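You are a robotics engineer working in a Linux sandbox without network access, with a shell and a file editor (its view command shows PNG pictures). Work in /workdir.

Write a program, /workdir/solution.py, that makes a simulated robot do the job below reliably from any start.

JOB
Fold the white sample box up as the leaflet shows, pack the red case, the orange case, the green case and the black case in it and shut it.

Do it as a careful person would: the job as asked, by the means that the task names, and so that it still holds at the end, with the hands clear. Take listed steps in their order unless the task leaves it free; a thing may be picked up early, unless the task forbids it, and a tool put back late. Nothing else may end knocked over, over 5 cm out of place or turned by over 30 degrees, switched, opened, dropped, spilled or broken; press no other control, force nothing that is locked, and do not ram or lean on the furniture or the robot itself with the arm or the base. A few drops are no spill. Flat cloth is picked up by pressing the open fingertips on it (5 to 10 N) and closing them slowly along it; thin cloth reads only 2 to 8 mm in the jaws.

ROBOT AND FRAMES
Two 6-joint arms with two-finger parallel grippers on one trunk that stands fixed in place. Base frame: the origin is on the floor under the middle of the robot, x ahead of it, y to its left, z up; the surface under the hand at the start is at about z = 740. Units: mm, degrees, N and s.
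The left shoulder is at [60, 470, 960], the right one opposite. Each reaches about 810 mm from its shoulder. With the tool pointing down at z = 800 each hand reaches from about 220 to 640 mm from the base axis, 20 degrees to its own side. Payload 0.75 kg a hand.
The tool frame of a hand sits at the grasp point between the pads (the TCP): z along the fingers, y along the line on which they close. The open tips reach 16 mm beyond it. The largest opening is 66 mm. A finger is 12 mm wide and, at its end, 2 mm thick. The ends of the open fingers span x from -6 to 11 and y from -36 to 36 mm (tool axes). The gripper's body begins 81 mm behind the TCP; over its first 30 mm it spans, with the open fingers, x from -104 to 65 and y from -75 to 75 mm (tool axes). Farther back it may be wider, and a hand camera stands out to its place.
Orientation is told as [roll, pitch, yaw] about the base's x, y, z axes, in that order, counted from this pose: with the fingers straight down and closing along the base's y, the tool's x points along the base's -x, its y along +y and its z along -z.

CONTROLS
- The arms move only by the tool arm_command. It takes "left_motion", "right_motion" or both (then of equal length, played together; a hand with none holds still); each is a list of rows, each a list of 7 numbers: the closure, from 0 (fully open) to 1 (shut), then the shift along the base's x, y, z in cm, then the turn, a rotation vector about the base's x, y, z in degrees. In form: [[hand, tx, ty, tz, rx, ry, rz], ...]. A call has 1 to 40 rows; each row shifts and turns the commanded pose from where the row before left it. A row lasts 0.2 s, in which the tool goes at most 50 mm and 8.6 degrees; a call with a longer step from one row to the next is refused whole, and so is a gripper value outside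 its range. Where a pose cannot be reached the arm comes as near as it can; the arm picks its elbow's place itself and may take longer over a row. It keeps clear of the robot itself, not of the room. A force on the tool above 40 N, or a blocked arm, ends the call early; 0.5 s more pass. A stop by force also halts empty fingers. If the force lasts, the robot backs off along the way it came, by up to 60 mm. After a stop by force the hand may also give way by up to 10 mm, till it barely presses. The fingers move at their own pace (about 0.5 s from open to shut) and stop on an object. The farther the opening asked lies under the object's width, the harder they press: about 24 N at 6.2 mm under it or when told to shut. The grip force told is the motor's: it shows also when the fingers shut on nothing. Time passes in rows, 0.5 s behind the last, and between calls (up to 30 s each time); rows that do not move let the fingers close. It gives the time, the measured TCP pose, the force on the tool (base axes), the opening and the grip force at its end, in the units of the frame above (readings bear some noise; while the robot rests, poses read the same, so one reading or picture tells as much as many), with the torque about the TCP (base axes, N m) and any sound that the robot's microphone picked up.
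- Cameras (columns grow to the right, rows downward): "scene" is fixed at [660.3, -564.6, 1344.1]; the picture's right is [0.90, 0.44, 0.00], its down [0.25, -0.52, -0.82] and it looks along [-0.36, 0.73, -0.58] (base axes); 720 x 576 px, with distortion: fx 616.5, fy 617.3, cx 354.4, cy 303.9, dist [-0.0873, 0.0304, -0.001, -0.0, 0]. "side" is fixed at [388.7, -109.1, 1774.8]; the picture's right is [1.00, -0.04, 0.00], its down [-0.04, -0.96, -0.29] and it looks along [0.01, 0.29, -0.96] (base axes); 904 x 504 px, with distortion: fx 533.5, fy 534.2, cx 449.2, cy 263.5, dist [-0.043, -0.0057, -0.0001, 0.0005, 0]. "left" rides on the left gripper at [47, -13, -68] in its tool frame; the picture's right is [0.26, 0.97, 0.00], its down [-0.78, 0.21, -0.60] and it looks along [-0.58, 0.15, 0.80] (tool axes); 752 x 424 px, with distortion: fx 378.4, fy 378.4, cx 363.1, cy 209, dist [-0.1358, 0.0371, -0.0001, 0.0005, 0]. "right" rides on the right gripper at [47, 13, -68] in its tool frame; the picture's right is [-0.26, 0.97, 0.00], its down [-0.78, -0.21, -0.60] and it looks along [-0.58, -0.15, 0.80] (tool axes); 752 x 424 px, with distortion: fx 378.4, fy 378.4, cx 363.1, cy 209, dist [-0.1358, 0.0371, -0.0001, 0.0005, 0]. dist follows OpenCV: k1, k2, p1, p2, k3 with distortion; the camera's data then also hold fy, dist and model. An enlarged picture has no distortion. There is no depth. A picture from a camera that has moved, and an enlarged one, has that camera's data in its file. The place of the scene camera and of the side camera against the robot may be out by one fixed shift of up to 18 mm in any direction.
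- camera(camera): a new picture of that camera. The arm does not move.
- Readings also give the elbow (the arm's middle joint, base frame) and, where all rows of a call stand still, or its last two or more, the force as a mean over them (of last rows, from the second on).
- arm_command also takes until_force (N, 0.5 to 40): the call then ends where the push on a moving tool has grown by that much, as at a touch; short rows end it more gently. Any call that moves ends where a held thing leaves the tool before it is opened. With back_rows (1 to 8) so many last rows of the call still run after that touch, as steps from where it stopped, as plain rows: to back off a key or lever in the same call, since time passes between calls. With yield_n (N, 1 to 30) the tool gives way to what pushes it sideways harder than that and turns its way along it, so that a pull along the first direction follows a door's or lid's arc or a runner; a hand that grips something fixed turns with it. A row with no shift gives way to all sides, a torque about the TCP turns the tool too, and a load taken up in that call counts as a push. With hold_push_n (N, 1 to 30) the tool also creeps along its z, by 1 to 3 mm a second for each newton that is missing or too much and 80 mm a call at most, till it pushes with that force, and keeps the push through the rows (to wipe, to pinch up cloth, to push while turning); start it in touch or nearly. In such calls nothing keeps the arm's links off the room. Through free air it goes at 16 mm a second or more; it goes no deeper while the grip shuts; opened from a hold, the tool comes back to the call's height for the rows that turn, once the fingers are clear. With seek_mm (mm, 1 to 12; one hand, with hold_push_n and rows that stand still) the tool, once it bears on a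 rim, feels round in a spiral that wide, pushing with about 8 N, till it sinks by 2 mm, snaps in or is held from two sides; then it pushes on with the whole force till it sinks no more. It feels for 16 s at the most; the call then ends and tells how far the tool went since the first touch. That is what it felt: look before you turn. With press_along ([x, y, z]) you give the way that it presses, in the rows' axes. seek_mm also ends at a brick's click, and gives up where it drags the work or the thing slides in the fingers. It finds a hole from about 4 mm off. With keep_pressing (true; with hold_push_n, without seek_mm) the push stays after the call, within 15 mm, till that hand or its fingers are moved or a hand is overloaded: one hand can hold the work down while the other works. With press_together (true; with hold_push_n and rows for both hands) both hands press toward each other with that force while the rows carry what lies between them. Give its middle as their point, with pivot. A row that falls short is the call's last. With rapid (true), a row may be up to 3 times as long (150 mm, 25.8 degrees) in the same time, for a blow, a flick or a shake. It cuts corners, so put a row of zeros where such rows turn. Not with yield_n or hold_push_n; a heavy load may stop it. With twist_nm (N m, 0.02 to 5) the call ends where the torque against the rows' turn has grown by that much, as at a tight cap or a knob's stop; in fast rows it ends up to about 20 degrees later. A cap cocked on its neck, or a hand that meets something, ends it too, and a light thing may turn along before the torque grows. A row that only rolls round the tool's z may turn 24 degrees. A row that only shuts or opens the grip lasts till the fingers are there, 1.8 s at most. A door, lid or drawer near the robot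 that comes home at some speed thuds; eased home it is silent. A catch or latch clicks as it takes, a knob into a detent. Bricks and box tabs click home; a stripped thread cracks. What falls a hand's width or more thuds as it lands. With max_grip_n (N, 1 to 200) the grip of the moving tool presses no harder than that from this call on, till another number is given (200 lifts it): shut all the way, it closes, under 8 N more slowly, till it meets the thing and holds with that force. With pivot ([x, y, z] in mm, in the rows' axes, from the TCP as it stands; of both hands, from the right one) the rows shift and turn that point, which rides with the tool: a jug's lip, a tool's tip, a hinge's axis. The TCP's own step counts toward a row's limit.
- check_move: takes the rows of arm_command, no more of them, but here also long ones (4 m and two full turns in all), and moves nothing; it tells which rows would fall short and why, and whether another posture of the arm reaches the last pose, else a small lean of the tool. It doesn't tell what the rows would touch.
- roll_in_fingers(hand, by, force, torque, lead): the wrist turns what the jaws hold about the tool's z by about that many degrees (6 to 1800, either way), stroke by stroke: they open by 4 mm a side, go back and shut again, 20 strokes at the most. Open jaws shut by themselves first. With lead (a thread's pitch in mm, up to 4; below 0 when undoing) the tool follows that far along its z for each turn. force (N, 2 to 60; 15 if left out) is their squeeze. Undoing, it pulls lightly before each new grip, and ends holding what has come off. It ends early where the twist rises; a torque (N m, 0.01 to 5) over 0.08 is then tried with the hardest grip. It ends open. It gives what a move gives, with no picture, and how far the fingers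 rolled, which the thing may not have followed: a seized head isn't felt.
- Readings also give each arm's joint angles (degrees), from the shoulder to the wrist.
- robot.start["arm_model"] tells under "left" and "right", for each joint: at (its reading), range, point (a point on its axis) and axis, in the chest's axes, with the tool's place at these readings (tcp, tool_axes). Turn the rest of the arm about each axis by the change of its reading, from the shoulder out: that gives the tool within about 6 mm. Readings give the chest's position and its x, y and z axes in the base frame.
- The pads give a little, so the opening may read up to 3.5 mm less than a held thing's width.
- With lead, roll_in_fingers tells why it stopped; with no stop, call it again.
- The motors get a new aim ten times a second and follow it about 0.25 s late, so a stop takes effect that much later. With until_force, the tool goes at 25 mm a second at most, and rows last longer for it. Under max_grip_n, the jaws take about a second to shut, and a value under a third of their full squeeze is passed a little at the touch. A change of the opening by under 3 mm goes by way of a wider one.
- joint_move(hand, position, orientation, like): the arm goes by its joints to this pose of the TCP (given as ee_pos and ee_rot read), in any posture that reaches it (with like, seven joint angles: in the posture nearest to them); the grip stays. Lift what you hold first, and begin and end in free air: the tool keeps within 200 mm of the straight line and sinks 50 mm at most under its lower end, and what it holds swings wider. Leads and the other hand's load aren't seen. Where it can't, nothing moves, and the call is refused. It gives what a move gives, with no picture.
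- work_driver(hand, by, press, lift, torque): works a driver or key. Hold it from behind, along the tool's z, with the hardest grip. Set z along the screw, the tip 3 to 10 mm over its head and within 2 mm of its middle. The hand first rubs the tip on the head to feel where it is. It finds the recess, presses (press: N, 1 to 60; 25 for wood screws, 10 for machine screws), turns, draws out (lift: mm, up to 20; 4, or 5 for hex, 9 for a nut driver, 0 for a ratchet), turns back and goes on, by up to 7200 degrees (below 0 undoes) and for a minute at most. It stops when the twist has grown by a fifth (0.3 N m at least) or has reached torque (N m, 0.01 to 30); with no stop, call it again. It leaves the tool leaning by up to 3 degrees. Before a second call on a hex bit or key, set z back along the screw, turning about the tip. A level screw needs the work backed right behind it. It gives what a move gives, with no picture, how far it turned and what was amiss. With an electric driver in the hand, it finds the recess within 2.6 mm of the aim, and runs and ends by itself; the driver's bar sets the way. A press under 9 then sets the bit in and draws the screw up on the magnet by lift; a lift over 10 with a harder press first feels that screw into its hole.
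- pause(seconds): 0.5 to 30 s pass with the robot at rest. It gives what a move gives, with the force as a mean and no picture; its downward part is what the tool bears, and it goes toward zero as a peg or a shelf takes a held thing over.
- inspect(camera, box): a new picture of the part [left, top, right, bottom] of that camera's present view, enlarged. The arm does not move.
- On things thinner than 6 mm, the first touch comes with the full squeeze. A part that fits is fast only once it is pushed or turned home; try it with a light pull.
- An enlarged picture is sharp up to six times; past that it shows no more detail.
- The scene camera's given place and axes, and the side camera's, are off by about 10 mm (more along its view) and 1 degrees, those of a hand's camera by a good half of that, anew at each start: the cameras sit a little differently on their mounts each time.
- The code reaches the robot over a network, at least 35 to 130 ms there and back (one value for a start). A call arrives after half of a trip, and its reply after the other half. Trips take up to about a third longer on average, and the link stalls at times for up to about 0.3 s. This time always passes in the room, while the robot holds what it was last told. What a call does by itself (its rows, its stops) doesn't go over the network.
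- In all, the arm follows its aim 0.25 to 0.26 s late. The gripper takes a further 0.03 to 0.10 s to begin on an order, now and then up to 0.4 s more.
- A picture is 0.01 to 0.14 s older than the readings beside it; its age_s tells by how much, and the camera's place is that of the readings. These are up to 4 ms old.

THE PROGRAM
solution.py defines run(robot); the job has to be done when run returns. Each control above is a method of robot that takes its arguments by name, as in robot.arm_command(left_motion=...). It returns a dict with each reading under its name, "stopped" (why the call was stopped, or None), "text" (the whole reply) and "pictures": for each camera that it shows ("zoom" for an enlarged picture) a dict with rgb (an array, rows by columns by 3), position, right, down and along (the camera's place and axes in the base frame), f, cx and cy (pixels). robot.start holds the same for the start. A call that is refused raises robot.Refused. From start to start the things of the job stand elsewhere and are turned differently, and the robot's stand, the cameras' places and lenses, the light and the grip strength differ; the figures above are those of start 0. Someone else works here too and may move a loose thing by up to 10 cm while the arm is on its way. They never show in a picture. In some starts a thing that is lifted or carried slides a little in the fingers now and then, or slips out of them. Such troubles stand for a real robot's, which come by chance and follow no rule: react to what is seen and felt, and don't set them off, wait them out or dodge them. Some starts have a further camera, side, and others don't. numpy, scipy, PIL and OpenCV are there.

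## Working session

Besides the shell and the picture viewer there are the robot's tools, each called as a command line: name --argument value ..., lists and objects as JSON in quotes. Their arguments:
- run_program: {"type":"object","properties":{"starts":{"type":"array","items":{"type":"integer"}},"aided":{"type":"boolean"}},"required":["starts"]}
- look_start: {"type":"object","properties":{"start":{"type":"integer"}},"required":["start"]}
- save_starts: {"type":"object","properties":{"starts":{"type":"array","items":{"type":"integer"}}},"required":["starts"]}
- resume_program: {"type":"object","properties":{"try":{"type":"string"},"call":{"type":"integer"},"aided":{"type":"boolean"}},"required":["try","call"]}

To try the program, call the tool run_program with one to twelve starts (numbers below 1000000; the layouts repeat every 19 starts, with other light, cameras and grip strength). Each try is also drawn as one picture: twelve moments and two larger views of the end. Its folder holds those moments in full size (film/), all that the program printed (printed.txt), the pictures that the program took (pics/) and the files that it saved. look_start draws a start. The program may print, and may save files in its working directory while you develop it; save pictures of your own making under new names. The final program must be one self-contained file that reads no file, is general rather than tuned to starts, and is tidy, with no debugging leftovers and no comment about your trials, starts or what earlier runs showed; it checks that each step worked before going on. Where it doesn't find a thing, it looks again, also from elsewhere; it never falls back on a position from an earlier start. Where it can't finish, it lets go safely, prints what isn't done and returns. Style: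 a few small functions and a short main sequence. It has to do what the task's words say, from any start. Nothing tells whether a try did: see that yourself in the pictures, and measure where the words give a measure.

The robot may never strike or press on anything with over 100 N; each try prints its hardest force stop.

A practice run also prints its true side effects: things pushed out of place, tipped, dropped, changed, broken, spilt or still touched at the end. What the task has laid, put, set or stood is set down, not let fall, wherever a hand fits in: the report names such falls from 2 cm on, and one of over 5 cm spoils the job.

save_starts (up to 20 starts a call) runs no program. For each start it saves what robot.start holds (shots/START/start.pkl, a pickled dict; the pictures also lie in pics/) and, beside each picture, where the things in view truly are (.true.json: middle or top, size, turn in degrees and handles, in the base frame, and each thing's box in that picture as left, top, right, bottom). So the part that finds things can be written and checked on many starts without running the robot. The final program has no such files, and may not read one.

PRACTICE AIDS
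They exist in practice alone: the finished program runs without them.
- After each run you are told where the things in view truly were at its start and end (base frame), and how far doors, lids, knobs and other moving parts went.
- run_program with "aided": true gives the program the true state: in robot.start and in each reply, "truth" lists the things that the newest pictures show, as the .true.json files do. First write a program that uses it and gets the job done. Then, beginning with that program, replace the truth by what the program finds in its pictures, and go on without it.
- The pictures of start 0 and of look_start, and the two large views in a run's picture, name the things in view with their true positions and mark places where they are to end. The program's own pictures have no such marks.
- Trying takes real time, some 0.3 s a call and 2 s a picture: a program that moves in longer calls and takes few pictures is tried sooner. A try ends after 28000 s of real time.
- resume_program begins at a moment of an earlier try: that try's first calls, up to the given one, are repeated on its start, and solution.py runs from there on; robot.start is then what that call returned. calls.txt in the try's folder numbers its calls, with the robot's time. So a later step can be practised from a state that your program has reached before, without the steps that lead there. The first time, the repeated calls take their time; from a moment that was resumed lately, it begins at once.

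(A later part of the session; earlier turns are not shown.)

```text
truly, at the end (base frame, mm): white sample box middle [435.0, 91.0, 741.0], turned 7.0 degrees; case middle [418.0, 56.0, 751.0], turned -83.0 degrees; white sample box inside top [434.0, 92.0, 743.0], turned 7.0 degrees; case middle [484.0, 59.0, 751.0], turned 97.0 degrees; case middle [406.0, 102.0, 751.0], turned 99.0 degrees; case middle [485.0, 106.0, 751.0], turned -83.0 degrees; white sample box lid flap middle [421.0, 196.0, 882.0], turned to 66.5 degrees (shut 90.0, open 0.0); white sample box left lid wing middle [323.0, 197.0, 813.0], turned to -8.6 degrees (shut 90.0, open 0.0); white sample box lid middle [420.0, 206.0, 811.0], turned to 78.5 degrees (shut 90.0, open 0.0); white sample box right lid wing middle [503.0, 201.0, 815.0], turned to 90.3 degrees (shut 90.0, open 0.0); white sample box left back ear middle [364.0, 149.0, 763.0], turned to 87.7 degrees (shut 90.0, open 0.0); white sample box back wall middle [423.0, 180.0, 744.0], turned to 7.0 degrees (shut 90.0, open 0.0); white sample box right back ear middle [489.0, 165.0, 763.0], turned to 87.7 degrees (shut 90.0, open 0.0); white sample box left side middle [348.0, 80.0, 763.0], turned to 88.6 degrees (shut 90.0, open 0.0); white sample box right side middle [521.0, 101.0, 763.0], turned to 88.6 degrees (shut 90.0, open 0.0); white sample box wall top middle [443.0, 25.0, 785.0], turned to 82.7 degrees (shut 90.0, open 0.0)
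truly, parts that move: white sample box left side turns from 90 (shut) to 0 (open) degrees: 0 at the start, 0 to 159.8 on the way, 88.6 at the end; white sample box left front ear turns from 90 (shut) to 0 (open) degrees: -0 at the start, -67.7 to 146.6 on the way, 89.8 at the end; white sample box front wall turns from 90 (shut) to 0 (open) degrees: -0 at the start, -0.2 to 90.5 on the way, 89.4 at the end; white sample box wall top turns from 90 (shut) to 0 (open) degrees: -0 at the start, -0.1 to 95 on the way, 82.7 at the end; white sample box left back ear turns from 90 (shut) to 0 (open) degrees: 0 at the start, -67.9 to 151.8 on the way, 87.7 at the end; white sample box inner wall turns from 90 (shut) to 0 (open) degrees: 0 at the start, -7.1 to 109 on the way, 96.3 at the end; white sample box back wall turns from 90 (shut) to 0 (open) degrees: -0 at the start, -0.3 to 20.1 on the way, 7 at the end; white sample box right side turns from 90 (shut) to 0 (open) degrees: 0 at the start, 0 to 147.2 on the way, 88.6 at the end
Not done: could not shut the lid (the lid does not stay shut), so the later steps are left undone too.

start 71: the program ran to its end; ended at 1803 s after 1037 calls; force stops 26, the hardest at 41 N; side effects: none; picture: runs/071_start71/film.png
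truly, at the start (base frame, mm): white sample box middle [424.0, 57.0, 741.0], turned -22.0 degrees; case middle [312.0, -294.0, 748.0], turned 151.0 degrees; white sample box inside top [425.0, 59.0, 743.0], turned -22.0 degrees; case middle [517.0, -259.0, 748.0], turned -178.0 degrees; case middle [389.0, -299.0, 748.0], turned -1.0 degrees; case middle [302.0, -213.0, 748.0], turned 146.0 degrees; white sample box left front ear middle [289.0, 12.0, 741.0], turned to -0.0 degrees (shut 90.0, open 0.0); white sample box left side middle [324.0, 98.0, 741.0], turned to 0.0 degrees (shut 90.0, open 0.0); white sample box front wall middle [390.0, -27.0, 741.0], turned to -0.0 degrees (shut 90.0, open 0.0); white sample box wall top middle [380.0, -50.0, 741.0], turned to -0.0 degrees (shut 90.0, open 0.0); white sample box inner wall middle [371.0, -72.0, 741.0], turned to 0.0 degrees (shut 90.0, open 0.0); white sample box left back ear middle [359.0, 181.0, 741.0], turned to 0.0 degrees (shut 90.0, open 0.0); white sample box right front ear middle [489.0, -70.0, 741.0], turned to -0.0 degrees (shut 90.0, open 0.0); white sample box back wall middle [459.0, 141.0, 741.0], turned to -0.0 degrees (shut 90.0, open 0.0); white sample box left lid wing middle [401.0, 260.0, 741.0], turned to 0.0 degrees (shut 90.0, open 0.0); white sample box right side middle [524.0, 16.0, 741.0], turned to 0.0 degrees (shut 90.0, open 0.0)
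truly, at the end (base frame, mm): white sample box middle [400.0, 42.0, 741.0], turned 24.0 degrees; case middle [312.0, -294.0, 748.0], turned 151.0 degrees; white sample box inside top [399.0, 43.0, 743.0], turned 24.0 degrees; case middle [517.0, -259.0, 748.0], turned -178.0 degrees; case middle [389.0, -299.0, 748.0], turned -1.0 degrees; case middle [302.0, -213.0, 748.0], turned 146.0 degrees; white sample box lid flap middle [293.0, 276.0, 741.0], turned to 0.0 degrees (shut 90.0, open 0.0); white sample box right lid wing middle [415.0, 245.0, 742.0], turned to 0.2 degrees (shut 90.0, open 0.0); white sample box lid middle [327.0, 202.0, 742.0], turned to -0.0 degrees (shut 90.0, open 0.0); white sample box left lid wing middle [237.0, 164.0, 742.0], turned to 0.2 degrees (shut 90.0, open 0.0); white sample box right back ear middle [431.0, 131.0, 765.0], turned to 83.8 degrees (shut 90.0, open 0.0); white sample box back wall middle [362.0, 124.0, 742.0], turned to 0.0 degrees (shut 90.0, open 0.0); white sample box left back ear middle [305.0, 81.0, 768.0], turned to 67.5 degrees (shut 90.0, open 0.0); white sample box left front ear middle [368.0, -49.0, 770.0], turned to 81.8 degrees (shut 90.0, open 0.0); white sample box right side middle [481.0, 79.0, 763.0], turned to 84.0 degrees (shut 90.0, open 0.0); white sample box wall top middle [439.0, -44.0, 780.0], turned to 27.1 degrees (shut 90.0, open 0.0)
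truly, parts that move: white sample box left front ear turns from 90 (shut) to 0 (open) degrees: -0 at the start, -1.8 to 138 on the way, 81.8 at the end; white sample box left side turns from 90 (shut) to 0 (open) degrees: 0 at the start, 0 to 133 on the way, 73.9 at the end; white sample box front wall turns from 90 (shut) to 0 (open) degrees: -0 at the start, -0.2 to 96.8 on the way, 54.2 at the end; white sample box wall top turns from 90 (shut) to 0 (open) degrees: -0 at the start, -0.1 to 69.1 on the way, 27.1 at the end; white sample box inner wall turns from 90 (shut) to 0 (open) degrees: 0 at the start, -6 to 119 on the way, 67.1 at the end; white sample box left back ear turns from 90 (shut) to 0 (open) degrees: 0 at the start, -1.4 to 138.7 on the way, 67.5 at the end; white sample box right front ear turns from 90 (shut) to 0 (open) degrees: -0 at the start, -20.9 to 144.2 on the way, 83.5 at the end; white sample box back wall turns from 90 (shut) to 0 (open) degrees: -0 at the start, -0.5 to 0.4 on the way, 0 at the end
Not done: could not lock the front wall (the front wall does not lock), so the later steps are left undone too.

start 75: the program ran to its end; ended at 2919 s after 1773 calls; force stops 3, the hardest at 45 N; side effects: none; picture: runs/071_start75/film.png
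truly, at the start (base frame, mm): white sample box middle [404.0, 214.0, 741.0], turned 31.0 degrees; case middle [617.0, 96.0, 748.0], turned -80.0 degrees; white sample box inside top [403.0, 216.0, 743.0], turned 31.0 degrees; case middle [542.0, -77.0, 748.0], turned 34.0 degrees; case middle [657.0, -128.0, 748.0], turned 2.0 degrees; case middle [413.0, -58.0, 748.0], turned -4.0 degrees; white sample box back wall middle [356.0, 292.0, 741.0], turned to -0.0 degrees (shut 90.0, open 0.0); white sample box left side middle [311.0, 158.0, 741.0], turned to 0.0 degrees (shut 90.0, open 0.0); white sample box left back ear middle [265.0, 235.0, 741.0], turned to 0.0 degrees (shut 90.0, open 0.0); white sample box front wall middle [451.0, 137.0, 741.0], turned to -0.0 degrees (shut 90.0, open 0.0); white sample box left front ear middle [360.0, 79.0, 741.0], turned to -0.0 degrees (shut 90.0, open 0.0); white sample box right side middle [496.0, 271.0, 741.0], turned to 0.0 degrees (shut 90.0, open 0.0); white sample box wall top middle [464.0, 116.0, 741.0], turned to -0.0 degrees (shut 90.0, open 0.0); white sample box lid middle [311.0, 365.0, 741.0], turned to -0.0 degrees (shut 90.0, open 0.0); white sample box right back ear middle [449.0, 348.0, 741.0], turned to 0.0 degrees (shut 90.0, open 0.0); white sample box left lid wing middle [226.0, 316.0, 741.0], turned to 0.0 degrees (shut 90.0, open 0.0)
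truly, at the end (base frame, mm): white sample box middle [448.0, 32.0, 741.0], turned 6.0 degrees; case middle [443.0, -3.0, 751.0], turned -171.0 degrees; white sample box inside top [448.0, 34.0, 743.0], turned 6.0 degrees; case middle [511.0, 1.0, 751.0], turned -84.0 degrees; case middle [422.0, 44.0, 751.0], turned -157.0 degrees; case middle [508.0, 47.0, 751.0], turned 6.0 degrees; white sample box lid flap middle [439.0, 130.0, 888.0], turned to 59.4 degrees (shut 90.0, open 0.0); white sample box left lid wing middle [340.0, 137.0, 817.0], turned to -8.6 degrees (shut 90.0, open 0.0); white sample box lid middle [437.0, 144.0, 815.0], turned to 76.8 degrees (shut 90.0, open 0.0); box leaflet middle [638.0, 423.0, 873.0], turned -53.0 degrees; white sample box right lid wing middle [519.0, 136.0, 818.0], turned to 93.9 degrees (shut 90.0, open 0.0); white sample box back wall middle [439.0, 122.0, 746.0], turned to 12.1 degrees (shut 90.0, open 0.0); white sample box left back ear middle [379.0, 93.0, 764.0], turned to 85.5 degrees (shut 90.0, open 0.0); white sample box right back ear middle [504.0, 105.0, 764.0], turned to 87.7 degrees (shut 90.0, open 0.0); white sample box left front ear middle [395.0, -39.0, 764.0], turned to 89.9 degrees (shut 90.0, open 0.0); white sample box left side middle [362.0, 23.0, 763.0], turned to 88.3 degrees (shut 90.0, open 0.0)
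truly, parts that move: white sample box back wall turns from 90 (shut) to 0 (open) degrees: -0 at the start, -0.3 to 27.2 on the way, 12.1 at the end; white sample box left side turns from 90 (shut) to 0 (open) degrees: 0 at the start, 0 to 141.5 on the way, 88.3 at the end; white sample box left back ear turns from 90 (shut) to 0 (open) degrees: 0 at the start, -17.9 to 148.3 on the way, 85.5 at the end; white sample box front wall turns from 90 (shut) to 0 (open) degrees: -0 at the start, -0.2 to 90.6 on the way, 89.4 at the end; white sample box left front ear turns from 90 (shut) to 0 (open) degrees: -0 at the start, -17.7 to 147.2 on the way, 89.9 at the end; white sample box right side turns from 90 (shut) to 0 (open) degrees: 0 at the start, 0 to 154.2 on the way, 88.3 at the end; white sample box wall top turns from 90 (shut) to 0 (open) degrees: -0 at the start, -0.1 to 80.8 on the way, 78.9 at the end; white sample box lid turns from 90 (shut) to 0 (open) degrees: -0 at the start, -1.5 to 128.7 on the way, 76.8 at the end
Not done: could not shut the lid (the lid does not stay shut), so the later steps are left undone too.

start 58: the program ran to its end; ended at 1883 s after 1249 calls; force stops 21, the hardest at 50 N; side effects: none; picture: runs/071_start58/film.png
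truly, at the start (base frame, mm): white sample box middle [389.0, 82.0, 741.0], turned -12.0 degrees; case middle [350.0, -318.0, 748.0], turned -83.0 degrees; white sample box inside top [390.0, 84.0, 743.0], turned -12.0 degrees; case middle [487.0, -347.0, 748.0], turned 65.0 degrees; case middle [564.0, -251.0, 748.0], turned 138.0 degrees; case middle [295.0, -387.0, 748.0], turned 80.0 degrees; white sample box front wall middle [371.0, -7.0, 741.0], turned to -0.0 degrees (shut 90.0, open 0.0); white sample box wall top middle [366.0, -31.0, 741.0], turned to -0.0 degrees (shut 90.0, open 0.0); white sample box left side middle [283.0, 104.0, 741.0], turned to 0.0 degrees (shut 90.0, open 0.0); white sample box left front ear middle [265.0, 13.0, 741.0], turned to -0.0 degrees (shut 90.0, open 0.0); white sample box inner wall middle [361.0, -55.0, 741.0], turned to 0.0 degrees (shut 90.0, open 0.0); white sample box back wall middle [408.0, 171.0, 741.0], turned to -0.0 degrees (shut 90.0, open 0.0); white sample box right side middle [495.0, 60.0, 741.0], turned to 0.0 degrees (shut 90.0, open 0.0); white sample box right front ear middle [476.0, -31.0, 741.0], turned to -0.0 degrees (shut 90.0, open 0.0); white sample box left back ear middle [302.0, 192.0, 741.0], turned to 0.0 degrees (shut 90.0, open 0.0); white sample box right back ear middle [513.0, 149.0, 741.0], turned to 0.0 degrees (shut 90.0, open 0.0)
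truly, at the end (base frame, mm): white sample box middle [463.0, 282.0, 742.0], turned -54.0 degrees; case middle [350.0, -318.0, 748.0], turned -83.0 degrees; white sample box inside top [465.0, 283.0, 743.0], turned -54.0 degrees; case middle [487.0, -347.0, 748.0], turned 65.0 degrees; case middle [564.0, -251.0, 748.0], turned 138.0 degrees; case middle [295.0, -387.0, 748.0], turned 80.0 degrees; white sample box left front ear middle [334.0, 303.0, 763.0], turned to -8.6 degrees (shut 90.0, open 0.0); white sample box left side middle [412.0, 354.0, 763.0], turned to 85.1 degrees (shut 90.0, open 0.0); white sample box left back ear middle [483.0, 409.0, 763.0], turned to -8.6 degrees (shut 90.0, open 0.0); white sample box front wall middle [390.0, 229.0, 742.0], turned to 0.1 degrees (shut 90.0, open 0.0); white sample box wall top middle [369.0, 215.0, 742.0], turned to -0.0 degrees (shut 90.0, open 0.0); white sample box inner wall middle [350.0, 200.0, 742.0], turned to -0.0 degrees (shut 90.0, open 0.0); white sample box back wall middle [537.0, 335.0, 742.0], turned to -0.0 degrees (shut 90.0, open 0.0); white sample box left lid wing middle [551.0, 466.0, 742.0], turned to 0.3 degrees (shut 90.0, open 0.0); white sample box right front ear middle [440.0, 173.0, 769.0], turned to 49.5 degrees (shut 90.0, open 0.0); white sample box right side middle [519.0, 206.0, 762.0], turned to 68.5 degrees (shut 90.0, open 0.0)
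truly, parts that move: white sample box front wall turns from 90 (shut) to 0 (open) degrees: -0 at the start, -0 to 0.7 on the way, 0.1 at the end; white sample box wall top turns from 90 (shut) to 0 (open) degrees: -0 at the start, -0 to -0 on the way, -0 at the end; white sample box left side turns from 90 (shut) to 0 (open) degrees: 0 at the start, 0 to 145.7 on the way, 85.1 at the end; white sample box left front ear turns from 90 (shut) to 0 (open) degrees: -0 at the start, -25.3 to 0.6 on the way, -8.6 at the end; white sample box inner wall turns from 90 (shut) to 0 (open) degrees: 0 at the start, 0 to 0 on the way, -0 at the end; white sample box back wall turns from 90 (shut) to 0 (open) degrees: -0 at the start, -0 to 0.3 on the way, -0 at the end; white sample box right side turns from 90 (shut) to 0 (open) degrees: 0 at the start, 0 to 143.4 on the way, 68.5 at the end; white sample box right front ear turns from 90 (shut) to 0 (open) degrees: -0 at the start, -15.1 to 98.9 on the way, 49.5 at the end
Not done: could not fold in the front ear+ (the front ear+ does not stay in), so the later steps are left undone too.

start 69: the program ran to its end; ended at 2425 s after 1579 calls; force stops 8, the hardest at 43 N; side effects: none; picture: runs/071_start69/film.png
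truly, at the start (base frame, mm): white sample box middle [378.0, 245.0, 741.0], turned 84.0 degrees; case middle [392.0, -9.0, 748.0], turned 8.0 degrees; white sample box inside top [376.0, 245.0, 743.0], turned 84.0 degrees; case middle [545.0, 17.0, 748.0], turned 128.0 degrees; case middle [559.0, 123.0, 748.0], turned -60.0 degrees; case middle [450.0, 69.0, 748.0], turned -19.0 degrees; white sample box right side middle [390.0, 352.0, 741.0], turned to 0.0 degrees (shut 90.0, open 0.0); box leaflet middle [527.0, 552.0, 873.0], turned -40.0 degrees; white sample box right back ear middle [300.0, 362.0, 741.0], turned to 0.0 degrees (shut 90.0, open 0.0); white sample box right front ear middle [482.0, 342.0, 741.0], turned to -0.0 degrees (shut 90.0, open 0.0); white sample box left back ear middle [276.0, 148.0, 741.0], turned to 0.0 degrees (shut 90.0, open 0.0); white sample box left side middle [366.0, 137.0, 741.0], turned to 0.0 degrees (shut 90.0, open 0.0); white sample box back wall middle [287.0, 255.0, 741.0], turned to -0.0 degrees (shut 90.0, open 0.0); white sample box right lid wing middle [211.0, 362.0, 741.0], turned to 0.0 degrees (shut 90.0, open 0.0); white sample box front wall middle [468.0, 235.0, 741.0], turned to -0.0 degrees (shut 90.0, open 0.0); white sample box wall top middle [492.0, 232.0, 741.0], turned to -0.0 degrees (shut 90.0, open 0.0)
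truly, at the end (base frame, mm): white sample box middle [449.0, 42.0, 741.0], turned 6.0 degrees; case middle [427.0, 5.0, 751.0], turned -83.0 degrees; white sample box inside top [449.0, 44.0, 743.0], turned 6.0 degrees; case middle [500.0, 10.0, 751.0], turned 96.0 degrees; case middle [429.0, 59.0, 751.0], turned -152.0 degrees; case middle [500.0, 56.0, 751.0], turned -84.0 degrees; box leaflet middle [527.0, 552.0, 873.0], turned -40.0 degrees; white sample box left lid wing middle [340.0, 145.0, 817.0], turned to -8.6 degrees (shut 90.0, open 0.0); white sample box lid flap middle [439.0, 139.0, 886.0], turned to 64.0 degrees (shut 90.0, open 0.0); white sample box lid middle [437.0, 154.0, 814.0], turned to 77.6 degrees (shut 90.0, open 0.0); white sample box right lid wing middle [519.0, 146.0, 817.0], turned to 94.1 degrees (shut 90.0, open 0.0); white sample box back wall middle [440.0, 132.0, 746.0], turned to 11.4 degrees (shut 90.0, open 0.0); white sample box left back ear middle [380.0, 101.0, 764.0], turned to 87.3 degrees (shut 90.0, open 0.0); white sample box right back ear middle [505.0, 118.0, 764.0], turned to 79.7 degrees (shut 90.0, open 0.0); white sample box left side middle [363.0, 32.0, 763.0], turned to 88.1 degrees (shut 90.0, open 0.0); white sample box left front ear middle [397.0, -30.0, 764.0], turned to 89.9 degrees (shut 90.0, open 0.0)
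truly, parts that move: white sample box right side turns from 90 (shut) to 0 (open) degrees: 0 at the start, -0.2 to 139.2 on the way, 88.1 at the end; white sample box right back ear turns from 90 (shut) to 0 (open) degrees: 0 at the start, -10 to 144.5 on the way, 79.7 at the end; white sample box right front ear turns from 90 (shut) to 0 (open) degrees: -0 at the start, -10 to 143.9 on the way, 89.9 at the end; white sample box left back ear turns from 90 (shut) to 0 (open) degrees: 0 at the start, -5 to 151 on the way, 87.3 at the end; white sample box left side turns from 90 (shut) to 0 (open) degrees: 0 at the start, 0 to 136.8 on the way, 88.1 at the end; white sample box back wall turns from 90 (shut) to 0 (open) degrees: -0 at the start, -0.6 to 25.6 on the way, 11.4 at the end; white sample box right lid wing turns from 90 (shut) to 0 (open) degrees: 0 at the start, 0 to 158.4 on the way, 94.1 at the end; white sample box front wall turns from 90 (shut) to 0 (open) degrees: -0 at the start, -0.1 to 90.6 on the way, 89.6 at the end
Not done: could not shut the lid (the lid does not stay shut), so the later steps are left undone too.

start 72: the program ran to its end; ended at 3139 s after 1665 calls; force stops 15, the hardest at 40 N; side effects: none; picture: runs/071_start72/film.png
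truly, at the start (base frame, mm): white sample box middle [459.0, 81.0, 741.0], turned 148.0 degrees; case middle [240.0, -319.0, 748.0], turned 108.0 degrees; white sample box inside top [459.0, 80.0, 743.0], turned 148.0 degrees; case middle [373.0, -274.0, 748.0], turned -25.0 degrees; case middle [469.0, -395.0, 748.0], turned -134.0 degrees; case middle [360.0, -401.0, 748.0], turned 115.0 degrees; white sample box right lid wing middle [281.0, -17.0, 741.0], turned to 0.0 degrees (shut 90.0, open 0.0); white sample box right back ear middle [320.0, 63.0, 741.0], turned to 0.0 degrees (shut 90.0, open 0.0); white sample box lid middle [365.0, -67.0, 741.0], turned to 0.0 degrees (shut 90.0, open 0.0); white sample box back wall middle [411.0, 5.0, 741.0], turned to -0.0 degrees (shut 90.0, open 0.0); white sample box right side middle [368.0, 139.0, 741.0], turned to 0.0 degrees (shut 90.0, open 0.0); white sample box lid flap middle [322.0, -136.0, 741.0], turned to 0.0 degrees (shut 90.0, open 0.0); white sample box left lid wing middle [446.0, -122.0, 741.0], turned to 0.0 degrees (shut 90.0, open 0.0); white sample box left back ear middle [502.0, -52.0, 741.0], turned to 0.0 degrees (shut 90.0, open 0.0); white sample box right front ear middle [418.0, 218.0, 741.0], turned to -0.0 degrees (shut 90.0, open 0.0); white sample box front wall middle [508.0, 158.0, 741.0], turned to -0.0 degrees (shut 90.0, open 0.0)
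truly, at the end (base frame, mm): white sample box middle [441.0, 13.0, 741.0], turned 15.0 degrees; case middle [448.0, -22.0, 751.0], turned -165.0 degrees; white sample box inside top [440.0, 15.0, 743.0], turned 15.0 degrees; case middle [507.0, -7.0, 751.0], turned 15.0 degrees; case middle [420.0, 18.0, 751.0], turned -165.0 degrees; case middle [497.0, 38.0, 751.0], turned -165.0 degrees; white sample box lid flap middle [395.0, 186.0, 861.0], turned to 63.8 degrees (shut 90.0, open 0.0); white sample box lid middle [402.0, 158.0, 794.0], turned to 54.3 degrees (shut 90.0, open 0.0); white sample box left lid wing middle [324.0, 125.0, 805.0], turned to 83.2 degrees (shut 90.0, open 0.0); white sample box right lid wing middle [484.0, 168.0, 805.0], turned to 94.0 degrees (shut 90.0, open 0.0); white sample box back wall middle [418.0, 101.0, 741.0], turned to -0.0 degrees (shut 90.0, open 0.0); white sample box left back ear middle [363.0, 63.0, 763.0], turned to 85.5 degrees (shut 90.0, open 0.0); white sample box right back ear middle [484.0, 94.0, 763.0], turned to 86.5 degrees (shut 90.0, open 0.0); white sample box left front ear middle [400.0, -66.0, 764.0], turned to 89.5 degrees (shut 90.0, open 0.0); white sample box wall top middle [458.0, -51.0, 785.0], turned to 84.7 degrees (shut 90.0, open 0.0); white sample box front wall middle [459.0, -54.0, 763.0], turned to 89.3 degrees (shut 90.0, open 0.0)
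truly, parts that move: white sample box right lid wing turns from 90 (shut) to 0 (open) degrees: 0 at the start, 0 to 159.5 on the way, 94 at the end; white sample box right back ear turns from 90 (shut) to 0 (open) degrees: 0 at the start, -23.9 to 149.8 on the way, 86.5 at the end; white sample box lid turns from 90 (shut) to 0 (open) degrees: 0 at the start, -0.3 to 98.9 on the way, 54.3 at the end; white sample box back wall turns from 90 (shut) to 0 (open) degrees: -0 at the start, -0.6 to 13.5 on the way, -0 at the end; white sample box right side turns from 90 (shut) to 0 (open) degrees: 0 at the start, 0 to 144.3 on the way, 88.8 at the end; white sample box lid flap turns from 90 (shut) to 0 (open) degrees: 0 at the start, 0 to 117.3 on the way, 63.8 at the end; white sample box left lid wing turns from 90 (shut) to 0 (open) degrees: 0 at the start, 0 to 151.4 on the way, 83.2 at the end; white sample box left back ear turns from 90 (shut) to 0 (open) degrees: 0 at the start, -19.3 to 148.5 on the way, 85.5 at the end
Not done: could not shut the lid (the lid does not stay shut), so the later steps are left undone too.

start 66: the program ran to its end; ended at 859 s after 441 calls; force stops 2, the hardest at 40 N; side effects: none; picture: runs/071_start66/film.png
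truly, at the start (base frame, mm): white sample box middle [348.0, 253.0, 741.0], turned 37.0 degrees; case middle [596.0, 92.0, 748.0], turned 157.0 degrees; white sample box inside top [347.0, 254.0, 743.0], turned 37.0 degrees; case middle [465.0, 46.0, 748.0], turned -69.0 degrees; case middle [365.0, 17.0, 748.0], turned 172.0 degrees; case middle [575.0, 233.0, 748.0], turned -148.0 degrees; white sample box left front ear middle [316.0, 114.0, 741.0], turned to -0.0 degrees (shut 90.0, open 0.0); white sample box right back ear middle [381.0, 389.0, 741.0], turned to 0.0 degrees (shut 90.0, open 0.0); white sample box right side middle [435.0, 317.0, 741.0], turned to 0.0 degrees (shut 90.0, open 0.0); white sample box back wall middle [294.0, 326.0, 741.0], turned to -0.0 degrees (shut 90.0, open 0.0); white sample box right lid wing middle [320.0, 455.0, 741.0], turned to 0.0 degrees (shut 90.0, open 0.0); box leaflet middle [498.0, 576.0, 873.0], turned -41.0 degrees; white sample box right front ear middle [490.0, 243.0, 741.0], turned to -0.0 degrees (shut 90.0, open 0.0); white sample box left side middle [261.0, 189.0, 741.0], turned to 0.0 degrees (shut 90.0, open 0.0); white sample box inner wall middle [431.0, 140.0, 741.0], turned to 0.0 degrees (shut 90.0, open 0.0); white sample box lid middle [243.0, 395.0, 741.0], turned to -0.0 degrees (shut 90.0, open 0.0)
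truly, at the end (base frame, mm): white sample box middle [345.0, 202.0, 741.0], turned 46.0 degrees; case middle [632.0, 21.0, 748.0], turned 163.0 degrees; white sample box inside top [344.0, 203.0, 743.0], turned 46.0 degrees; case middle [453.0, 0.0, 748.0], turned -50.0 degrees; case middle [495.0, -81.0, 748.0], turned -142.0 degrees; case middle [651.0, 159.0, 748.0], turned 153.0 degrees; white sample box right lid wing middle [285.0, 397.0, 742.0], turned to 0.1 degrees (shut 90.0, open 0.0); white sample box right back ear middle [341.0, 293.0, 763.0], turned to 88.1 degrees (shut 90.0, open 0.0); box leaflet middle [498.0, 576.0, 873.0], turned -41.0 degrees; white sample box lid middle [219.0, 325.0, 742.0], turned to -0.0 degrees (shut 90.0, open 0.0); white sample box right side middle [406.0, 264.0, 763.0], turned to 89.8 degrees (shut 90.0, open 0.0); white sample box back wall middle [280.0, 265.0, 741.0], turned to 0.0 degrees (shut 90.0, open 0.0); white sample box lid flap middle [160.0, 381.0, 742.0], turned to 0.0 degrees (shut 90.0, open 0.0); white sample box left back ear middle [254.0, 204.0, 763.0], turned to 87.1 degrees (shut 90.0, open 0.0); white sample box right front ear middle [434.0, 199.0, 763.0], turned to 89.5 degrees (shut 90.0, open 0.0); white sample box wall top middle [393.0, 156.0, 785.0], turned to 80.4 degrees (shut 90.0, open 0.0)
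truly, parts that move: white sample box left front ear turns from 90 (shut) to 0 (open) degrees: -0 at the start, -49.8 to 146.5 on the way, 89.6 at the end; white sample box right back ear turns from 90 (shut) to 0 (open) degrees: 0 at the start, -43.6 to 153.4 on the way, 88.1 at the end; white sample box right side turns from 90 (shut) to 0 (open) degrees: 0 at the start, 0 to 150 on the way, 89.8 at the end; white sample box back wall turns from 90 (shut) to 0 (open) degrees: -0 at the start, -0.1 to 0.4 on the way, 0 at the end; white sample box right lid wing turns from 90 (shut) to 0 (open) degrees: 0 at the start, 0 to 0.1 on the way, 0.1 at the end; white sample box right front ear turns from 90 (shut) to 0 (open) degrees: -0 at the start, -43.5 to 147.6 on the way, 89.5 at the end; white sample box left side turns from 90 (shut) to 0 (open) degrees: 0 at the start, 0 to 151.5 on the way, 90.7 at the end; white sample box inner wall turns from 90 (shut) to 0 (open) degrees: 0 at the start, -3.3 to 108.6 on the way, 98.6 at the end
Not done: could not pack the red case (no hand can take the red case), so the later steps are left undone too.
```

```bash
cd /workdir; ls; wc -l src/*.py; cat src/h_lid.py
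```

```text
an.py
build.sh
c2.sh
cal13.pkl
cl.sh
dm.sh
e1.py
exp.py
fl.sh
geo.py
last.sh
lg.py
lib.py
mock.py
mont.py
pics
rect.py
runs
shots
solution.py
src
src_bak1
src_bak2
src_bak3
src_bak4
src_bak5
src_bak6
src_bak7
src_bak8
st.py
st2.py
start0
t1.py
t10.py
t11.py
t12.py
t13.py
t14.py
t15.py
t16.py
t17.py
t18.py
t2.py
t3.py
t4.py
t5.py
t6.py
t7.py
t8.py
t9.py
top.py
v
    80 src/a_geo.py
   288 src/b_arm.py
   115 src/c_box.py
   392 src/d_see.py
   100 src/dev.py
    26 src/dev0.py
   199 src/e_fold.py
   388 src/f_steps.py
   195 src/g_pack.py
   153 src/h_lid.py
    26 src/kin0.py
   111 src/model0.py
  2073 total
# ---------------------------------------------------------------- the lid
LID_STATION = frame(turn(Z * 5), (440, 70, TABLE + HALF))       # both hands reach the box well here
LID_WAY = [  # angles of the back wall and of the lid, the fingertip's place along the lid, the hand's lean, its opening
    (22, 0, 215, 52, 6), (10, 0, 170, 52, 6), (12, 0, 140, 52, 6), (14, 0, 112, 52, 6), (40, 0, 105, 50, 6),
    (58, 8, 90, 48, 6), (72, 16, 65, 45, 10), (84, 24, 55, 42, 40), (90, 35, 55, 38, 66), (90, 52, 54, 35, 66),
    (90, 68, 53, 32, 60), (90, 73, 53, 30, 60), (90, 78, 53, 28, 60), (90, 90, 53, 23, 60.5)]
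RAISED = [{'back': back, 'lid': lid} for lid in (0, 15, 35, 52) for back in range(0, 91, 3)]
OVER_LID = [(x, -62, 62) for x in range(-70, 83, 4)] + [(83, y, 62) for y in range(-62, 101, 4)]


def lid_frame(box, back, lid):
    angles = [{'back': back, 'lid': lid}.get(name, 0) for name in NAMES[1:]]
    return panel_frames(box, angles)[NAMES.index('lid')]


def lift_path(arm, box):
    """Poses of a hand that holds a wing and raises the lid by it."""
    grips = [hand_pose((82.5 * wing, 180, 14), (0, -sin(48), -cos(48)), X * stance) for wing in (1, -1) for stance in (1, -1)]
    paths = [[lid_frame(box, .6 * angle, .4 * angle) @ grip for angle in np.linspace(0, 88, 10)] for grip in grips]
    return max(paths, key=lambda path: min(arm.ease(path), 4))


def lift_lid(arm, box):
    """Pinch a wing and bend the back wall up, so that the lid stays clear of the table."""
    path = lift_path(arm, box)
    arm.swing(shifted(path[0], Z * 50), 40)
    arm.go(path[0], speed=80, within=2)
    arm.follow(path[:1], 0, free=False)
    arm.follow(path[1:], speed=70, free=False)
    SNAP(arm, 'lift')  #D
    arm.wait(8)
    arm.follow(path[:4:-1], speed=90, free=False)
    arm.follow(path[5:6], 36, free=False)
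    arm.follow([path[5] @ frame(origin=-Z * 80)], free=False)


def shut_path(arm, box):
    """One fingertip gets behind the raised lid and leads it over and down; the other ends up backing the back wall."""
    def at(stance, back, lid, reach, lean, width):
        point = ray(back, 43.1) + ray(back + lid, reach) + ray(back + lid - 90, 2)
        return jaws(flat_hinge(box, 'back'), stance, INNER, *point, -lean, width)

    return max(([at(stance, *way) for way in LID_WAY] for stance in (1, -1)), key=lambda path: arm.ease([p[0] for p in path]))


def shut(arm, world):
    """The left hand brings the lid down while the right one holds the box and then tucks the flap in."""
    helper, tuck, lid = arm.partner, front_path(world, 'tuck')(), shut_path(arm, world.box())
    perform(helper, [(0, tuck[:1]), (80, tuck[1:3])])
    arm.swing(*lid[0][:2], TABLE + 190)
    perform(arm, [(90, lid[1:7]), (60, lid[7:11])])
    arm.settle(lid[10][0], 1.5, 2)
    SNAP(arm, 'over')  #D
    perform(helper, [(100, tuck[3:6])])
    helper.settle(tuck[5][0], 2, 2)
    SNAP(helper, 't5')  #D
    perform(helper, [(30, tuck[6:9])])
    for k in (8, 9, 10):
        perform(helper, [(30, [tuck[k]])])
        helper.settle(tuck[k][0], 2, 2)
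        perform(arm, [(30, [lid[k + 2]])])
        arm.settle(lid[k + 2][0], 1.5, 1)
        SNAP(helper, 't%d' % k)  #D
    perform(helper, [(60, tuck[11:])])
    SNAP(arm, 'tucked')  #D
    home, width, _ = lid[-1]
    perform(arm, [(25, [lid[-1], (shifted(home, -Z * 2), width, -12 * Z)])])
    SNAP(arm, 'home')  #D
    arm.wait(12)
    perform(arm, [(25, [lid[-1], (shifted(home, Z * 8 + home[:3, 2] * -6), OPEN, 0 * Z)]),
                  (100, [(home @ frame(origin=-Z * 150), OPEN, 0 * Z)])])
    SNAP(arm, 'up')  #D


def close_lid(world):
    """Raise the lid and shut it, until nothing of it is seen to stand above the box."""
    left, right = world.left, world.right
    for _ in range(5):
        bring(world, left, LID_STATION, 7, 14)
        if world.angle('back') + world.angle('lid') < 22:
            attempt(lift_lid, left, world.box())
        else:
            attempt(shut, left, world)
            right.retreat()
            right.park()
            if world.card_at(left, OVER_LID, 330, .6) < .06:
                SNAP(left, 'end')  #D
                return
        right.park()
        left.park()
        world.track(left, RAISED)
    raise Failed('the lid does not stay shut')


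def move_to_lid_station(world):
    world.cases, world.station = {}, LID_STATION
    world.right.park()
    bring(world, world.left, world.station)


# ---------------------------------------------------------------- the job
def sides_in_turn(world):
    """The side walls, first the one that the hand gets at with less turning of the box."""
    return sorted(('side+', 'side-'), key=lambda name: -handiest(world.left, functools.partial(rolling, name), world.station)[0])


def steps(world):
    """The job's steps in their order: what each does, its function and its details."""
    yield 'find the box and the cases', survey
    yield from ((f'raise the wall {name}', fold, name) for name in sides_in_turn(world))
    yield from ((f'fold in the {name}', fold_ear, name) for name in ('front ear+', 'back ear+', 'back ear-', 'front ear-'))
    yield 'break the crease of the inner wall', fold, 'rim'
    yield from ((f'square the wall {name}', square_side, name) for name in ('side+', 'side-'))
    yield 'lock the front wall', lock_front
    yield from ((f'pack the {colour} case', pack_case, colour) for colour in COLOURS)
    yield 'bring the box to where the lid is shut', move_to_lid_station
    yield from ((f'raise the lid\'s {name}', fold, name) for name in ('wing+', 'wing-', 'flap'))
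    yield 'shut the lid', close_lid


def clear_hands(world):
    for arm in world.arms.values():
        with contextlib.suppress(Failed, world.robot.Refused):
            arm.retreat()
            arm.park()


def achieve(world, step, *details):
    """Do a step, beginning it anew twice if it fails. Gives what went wrong, if it never worked."""
    for count in range(3):
        try:
            if count and world.station is not None:
                world.track(world.left, shift=60, spin=25)
            return step(world, *details)
        except (Failed, world.robot.Refused) as failure:
            log('STEP FAILED', failure)  #D
            trouble = str(failure)
            clear_hands(world)
    return trouble


def run(robot):
    world = World(robot)
    WORLD(world)  #D
    for purpose, *step in steps(world):
        trouble = achieve(world, *step)
        if trouble:
            print(f'Not done: could not {purpose} ({trouble}), so the later steps are left undone too.')
            return
    clear_hands(world)
    print('The box is folded, packed and shut.')
```

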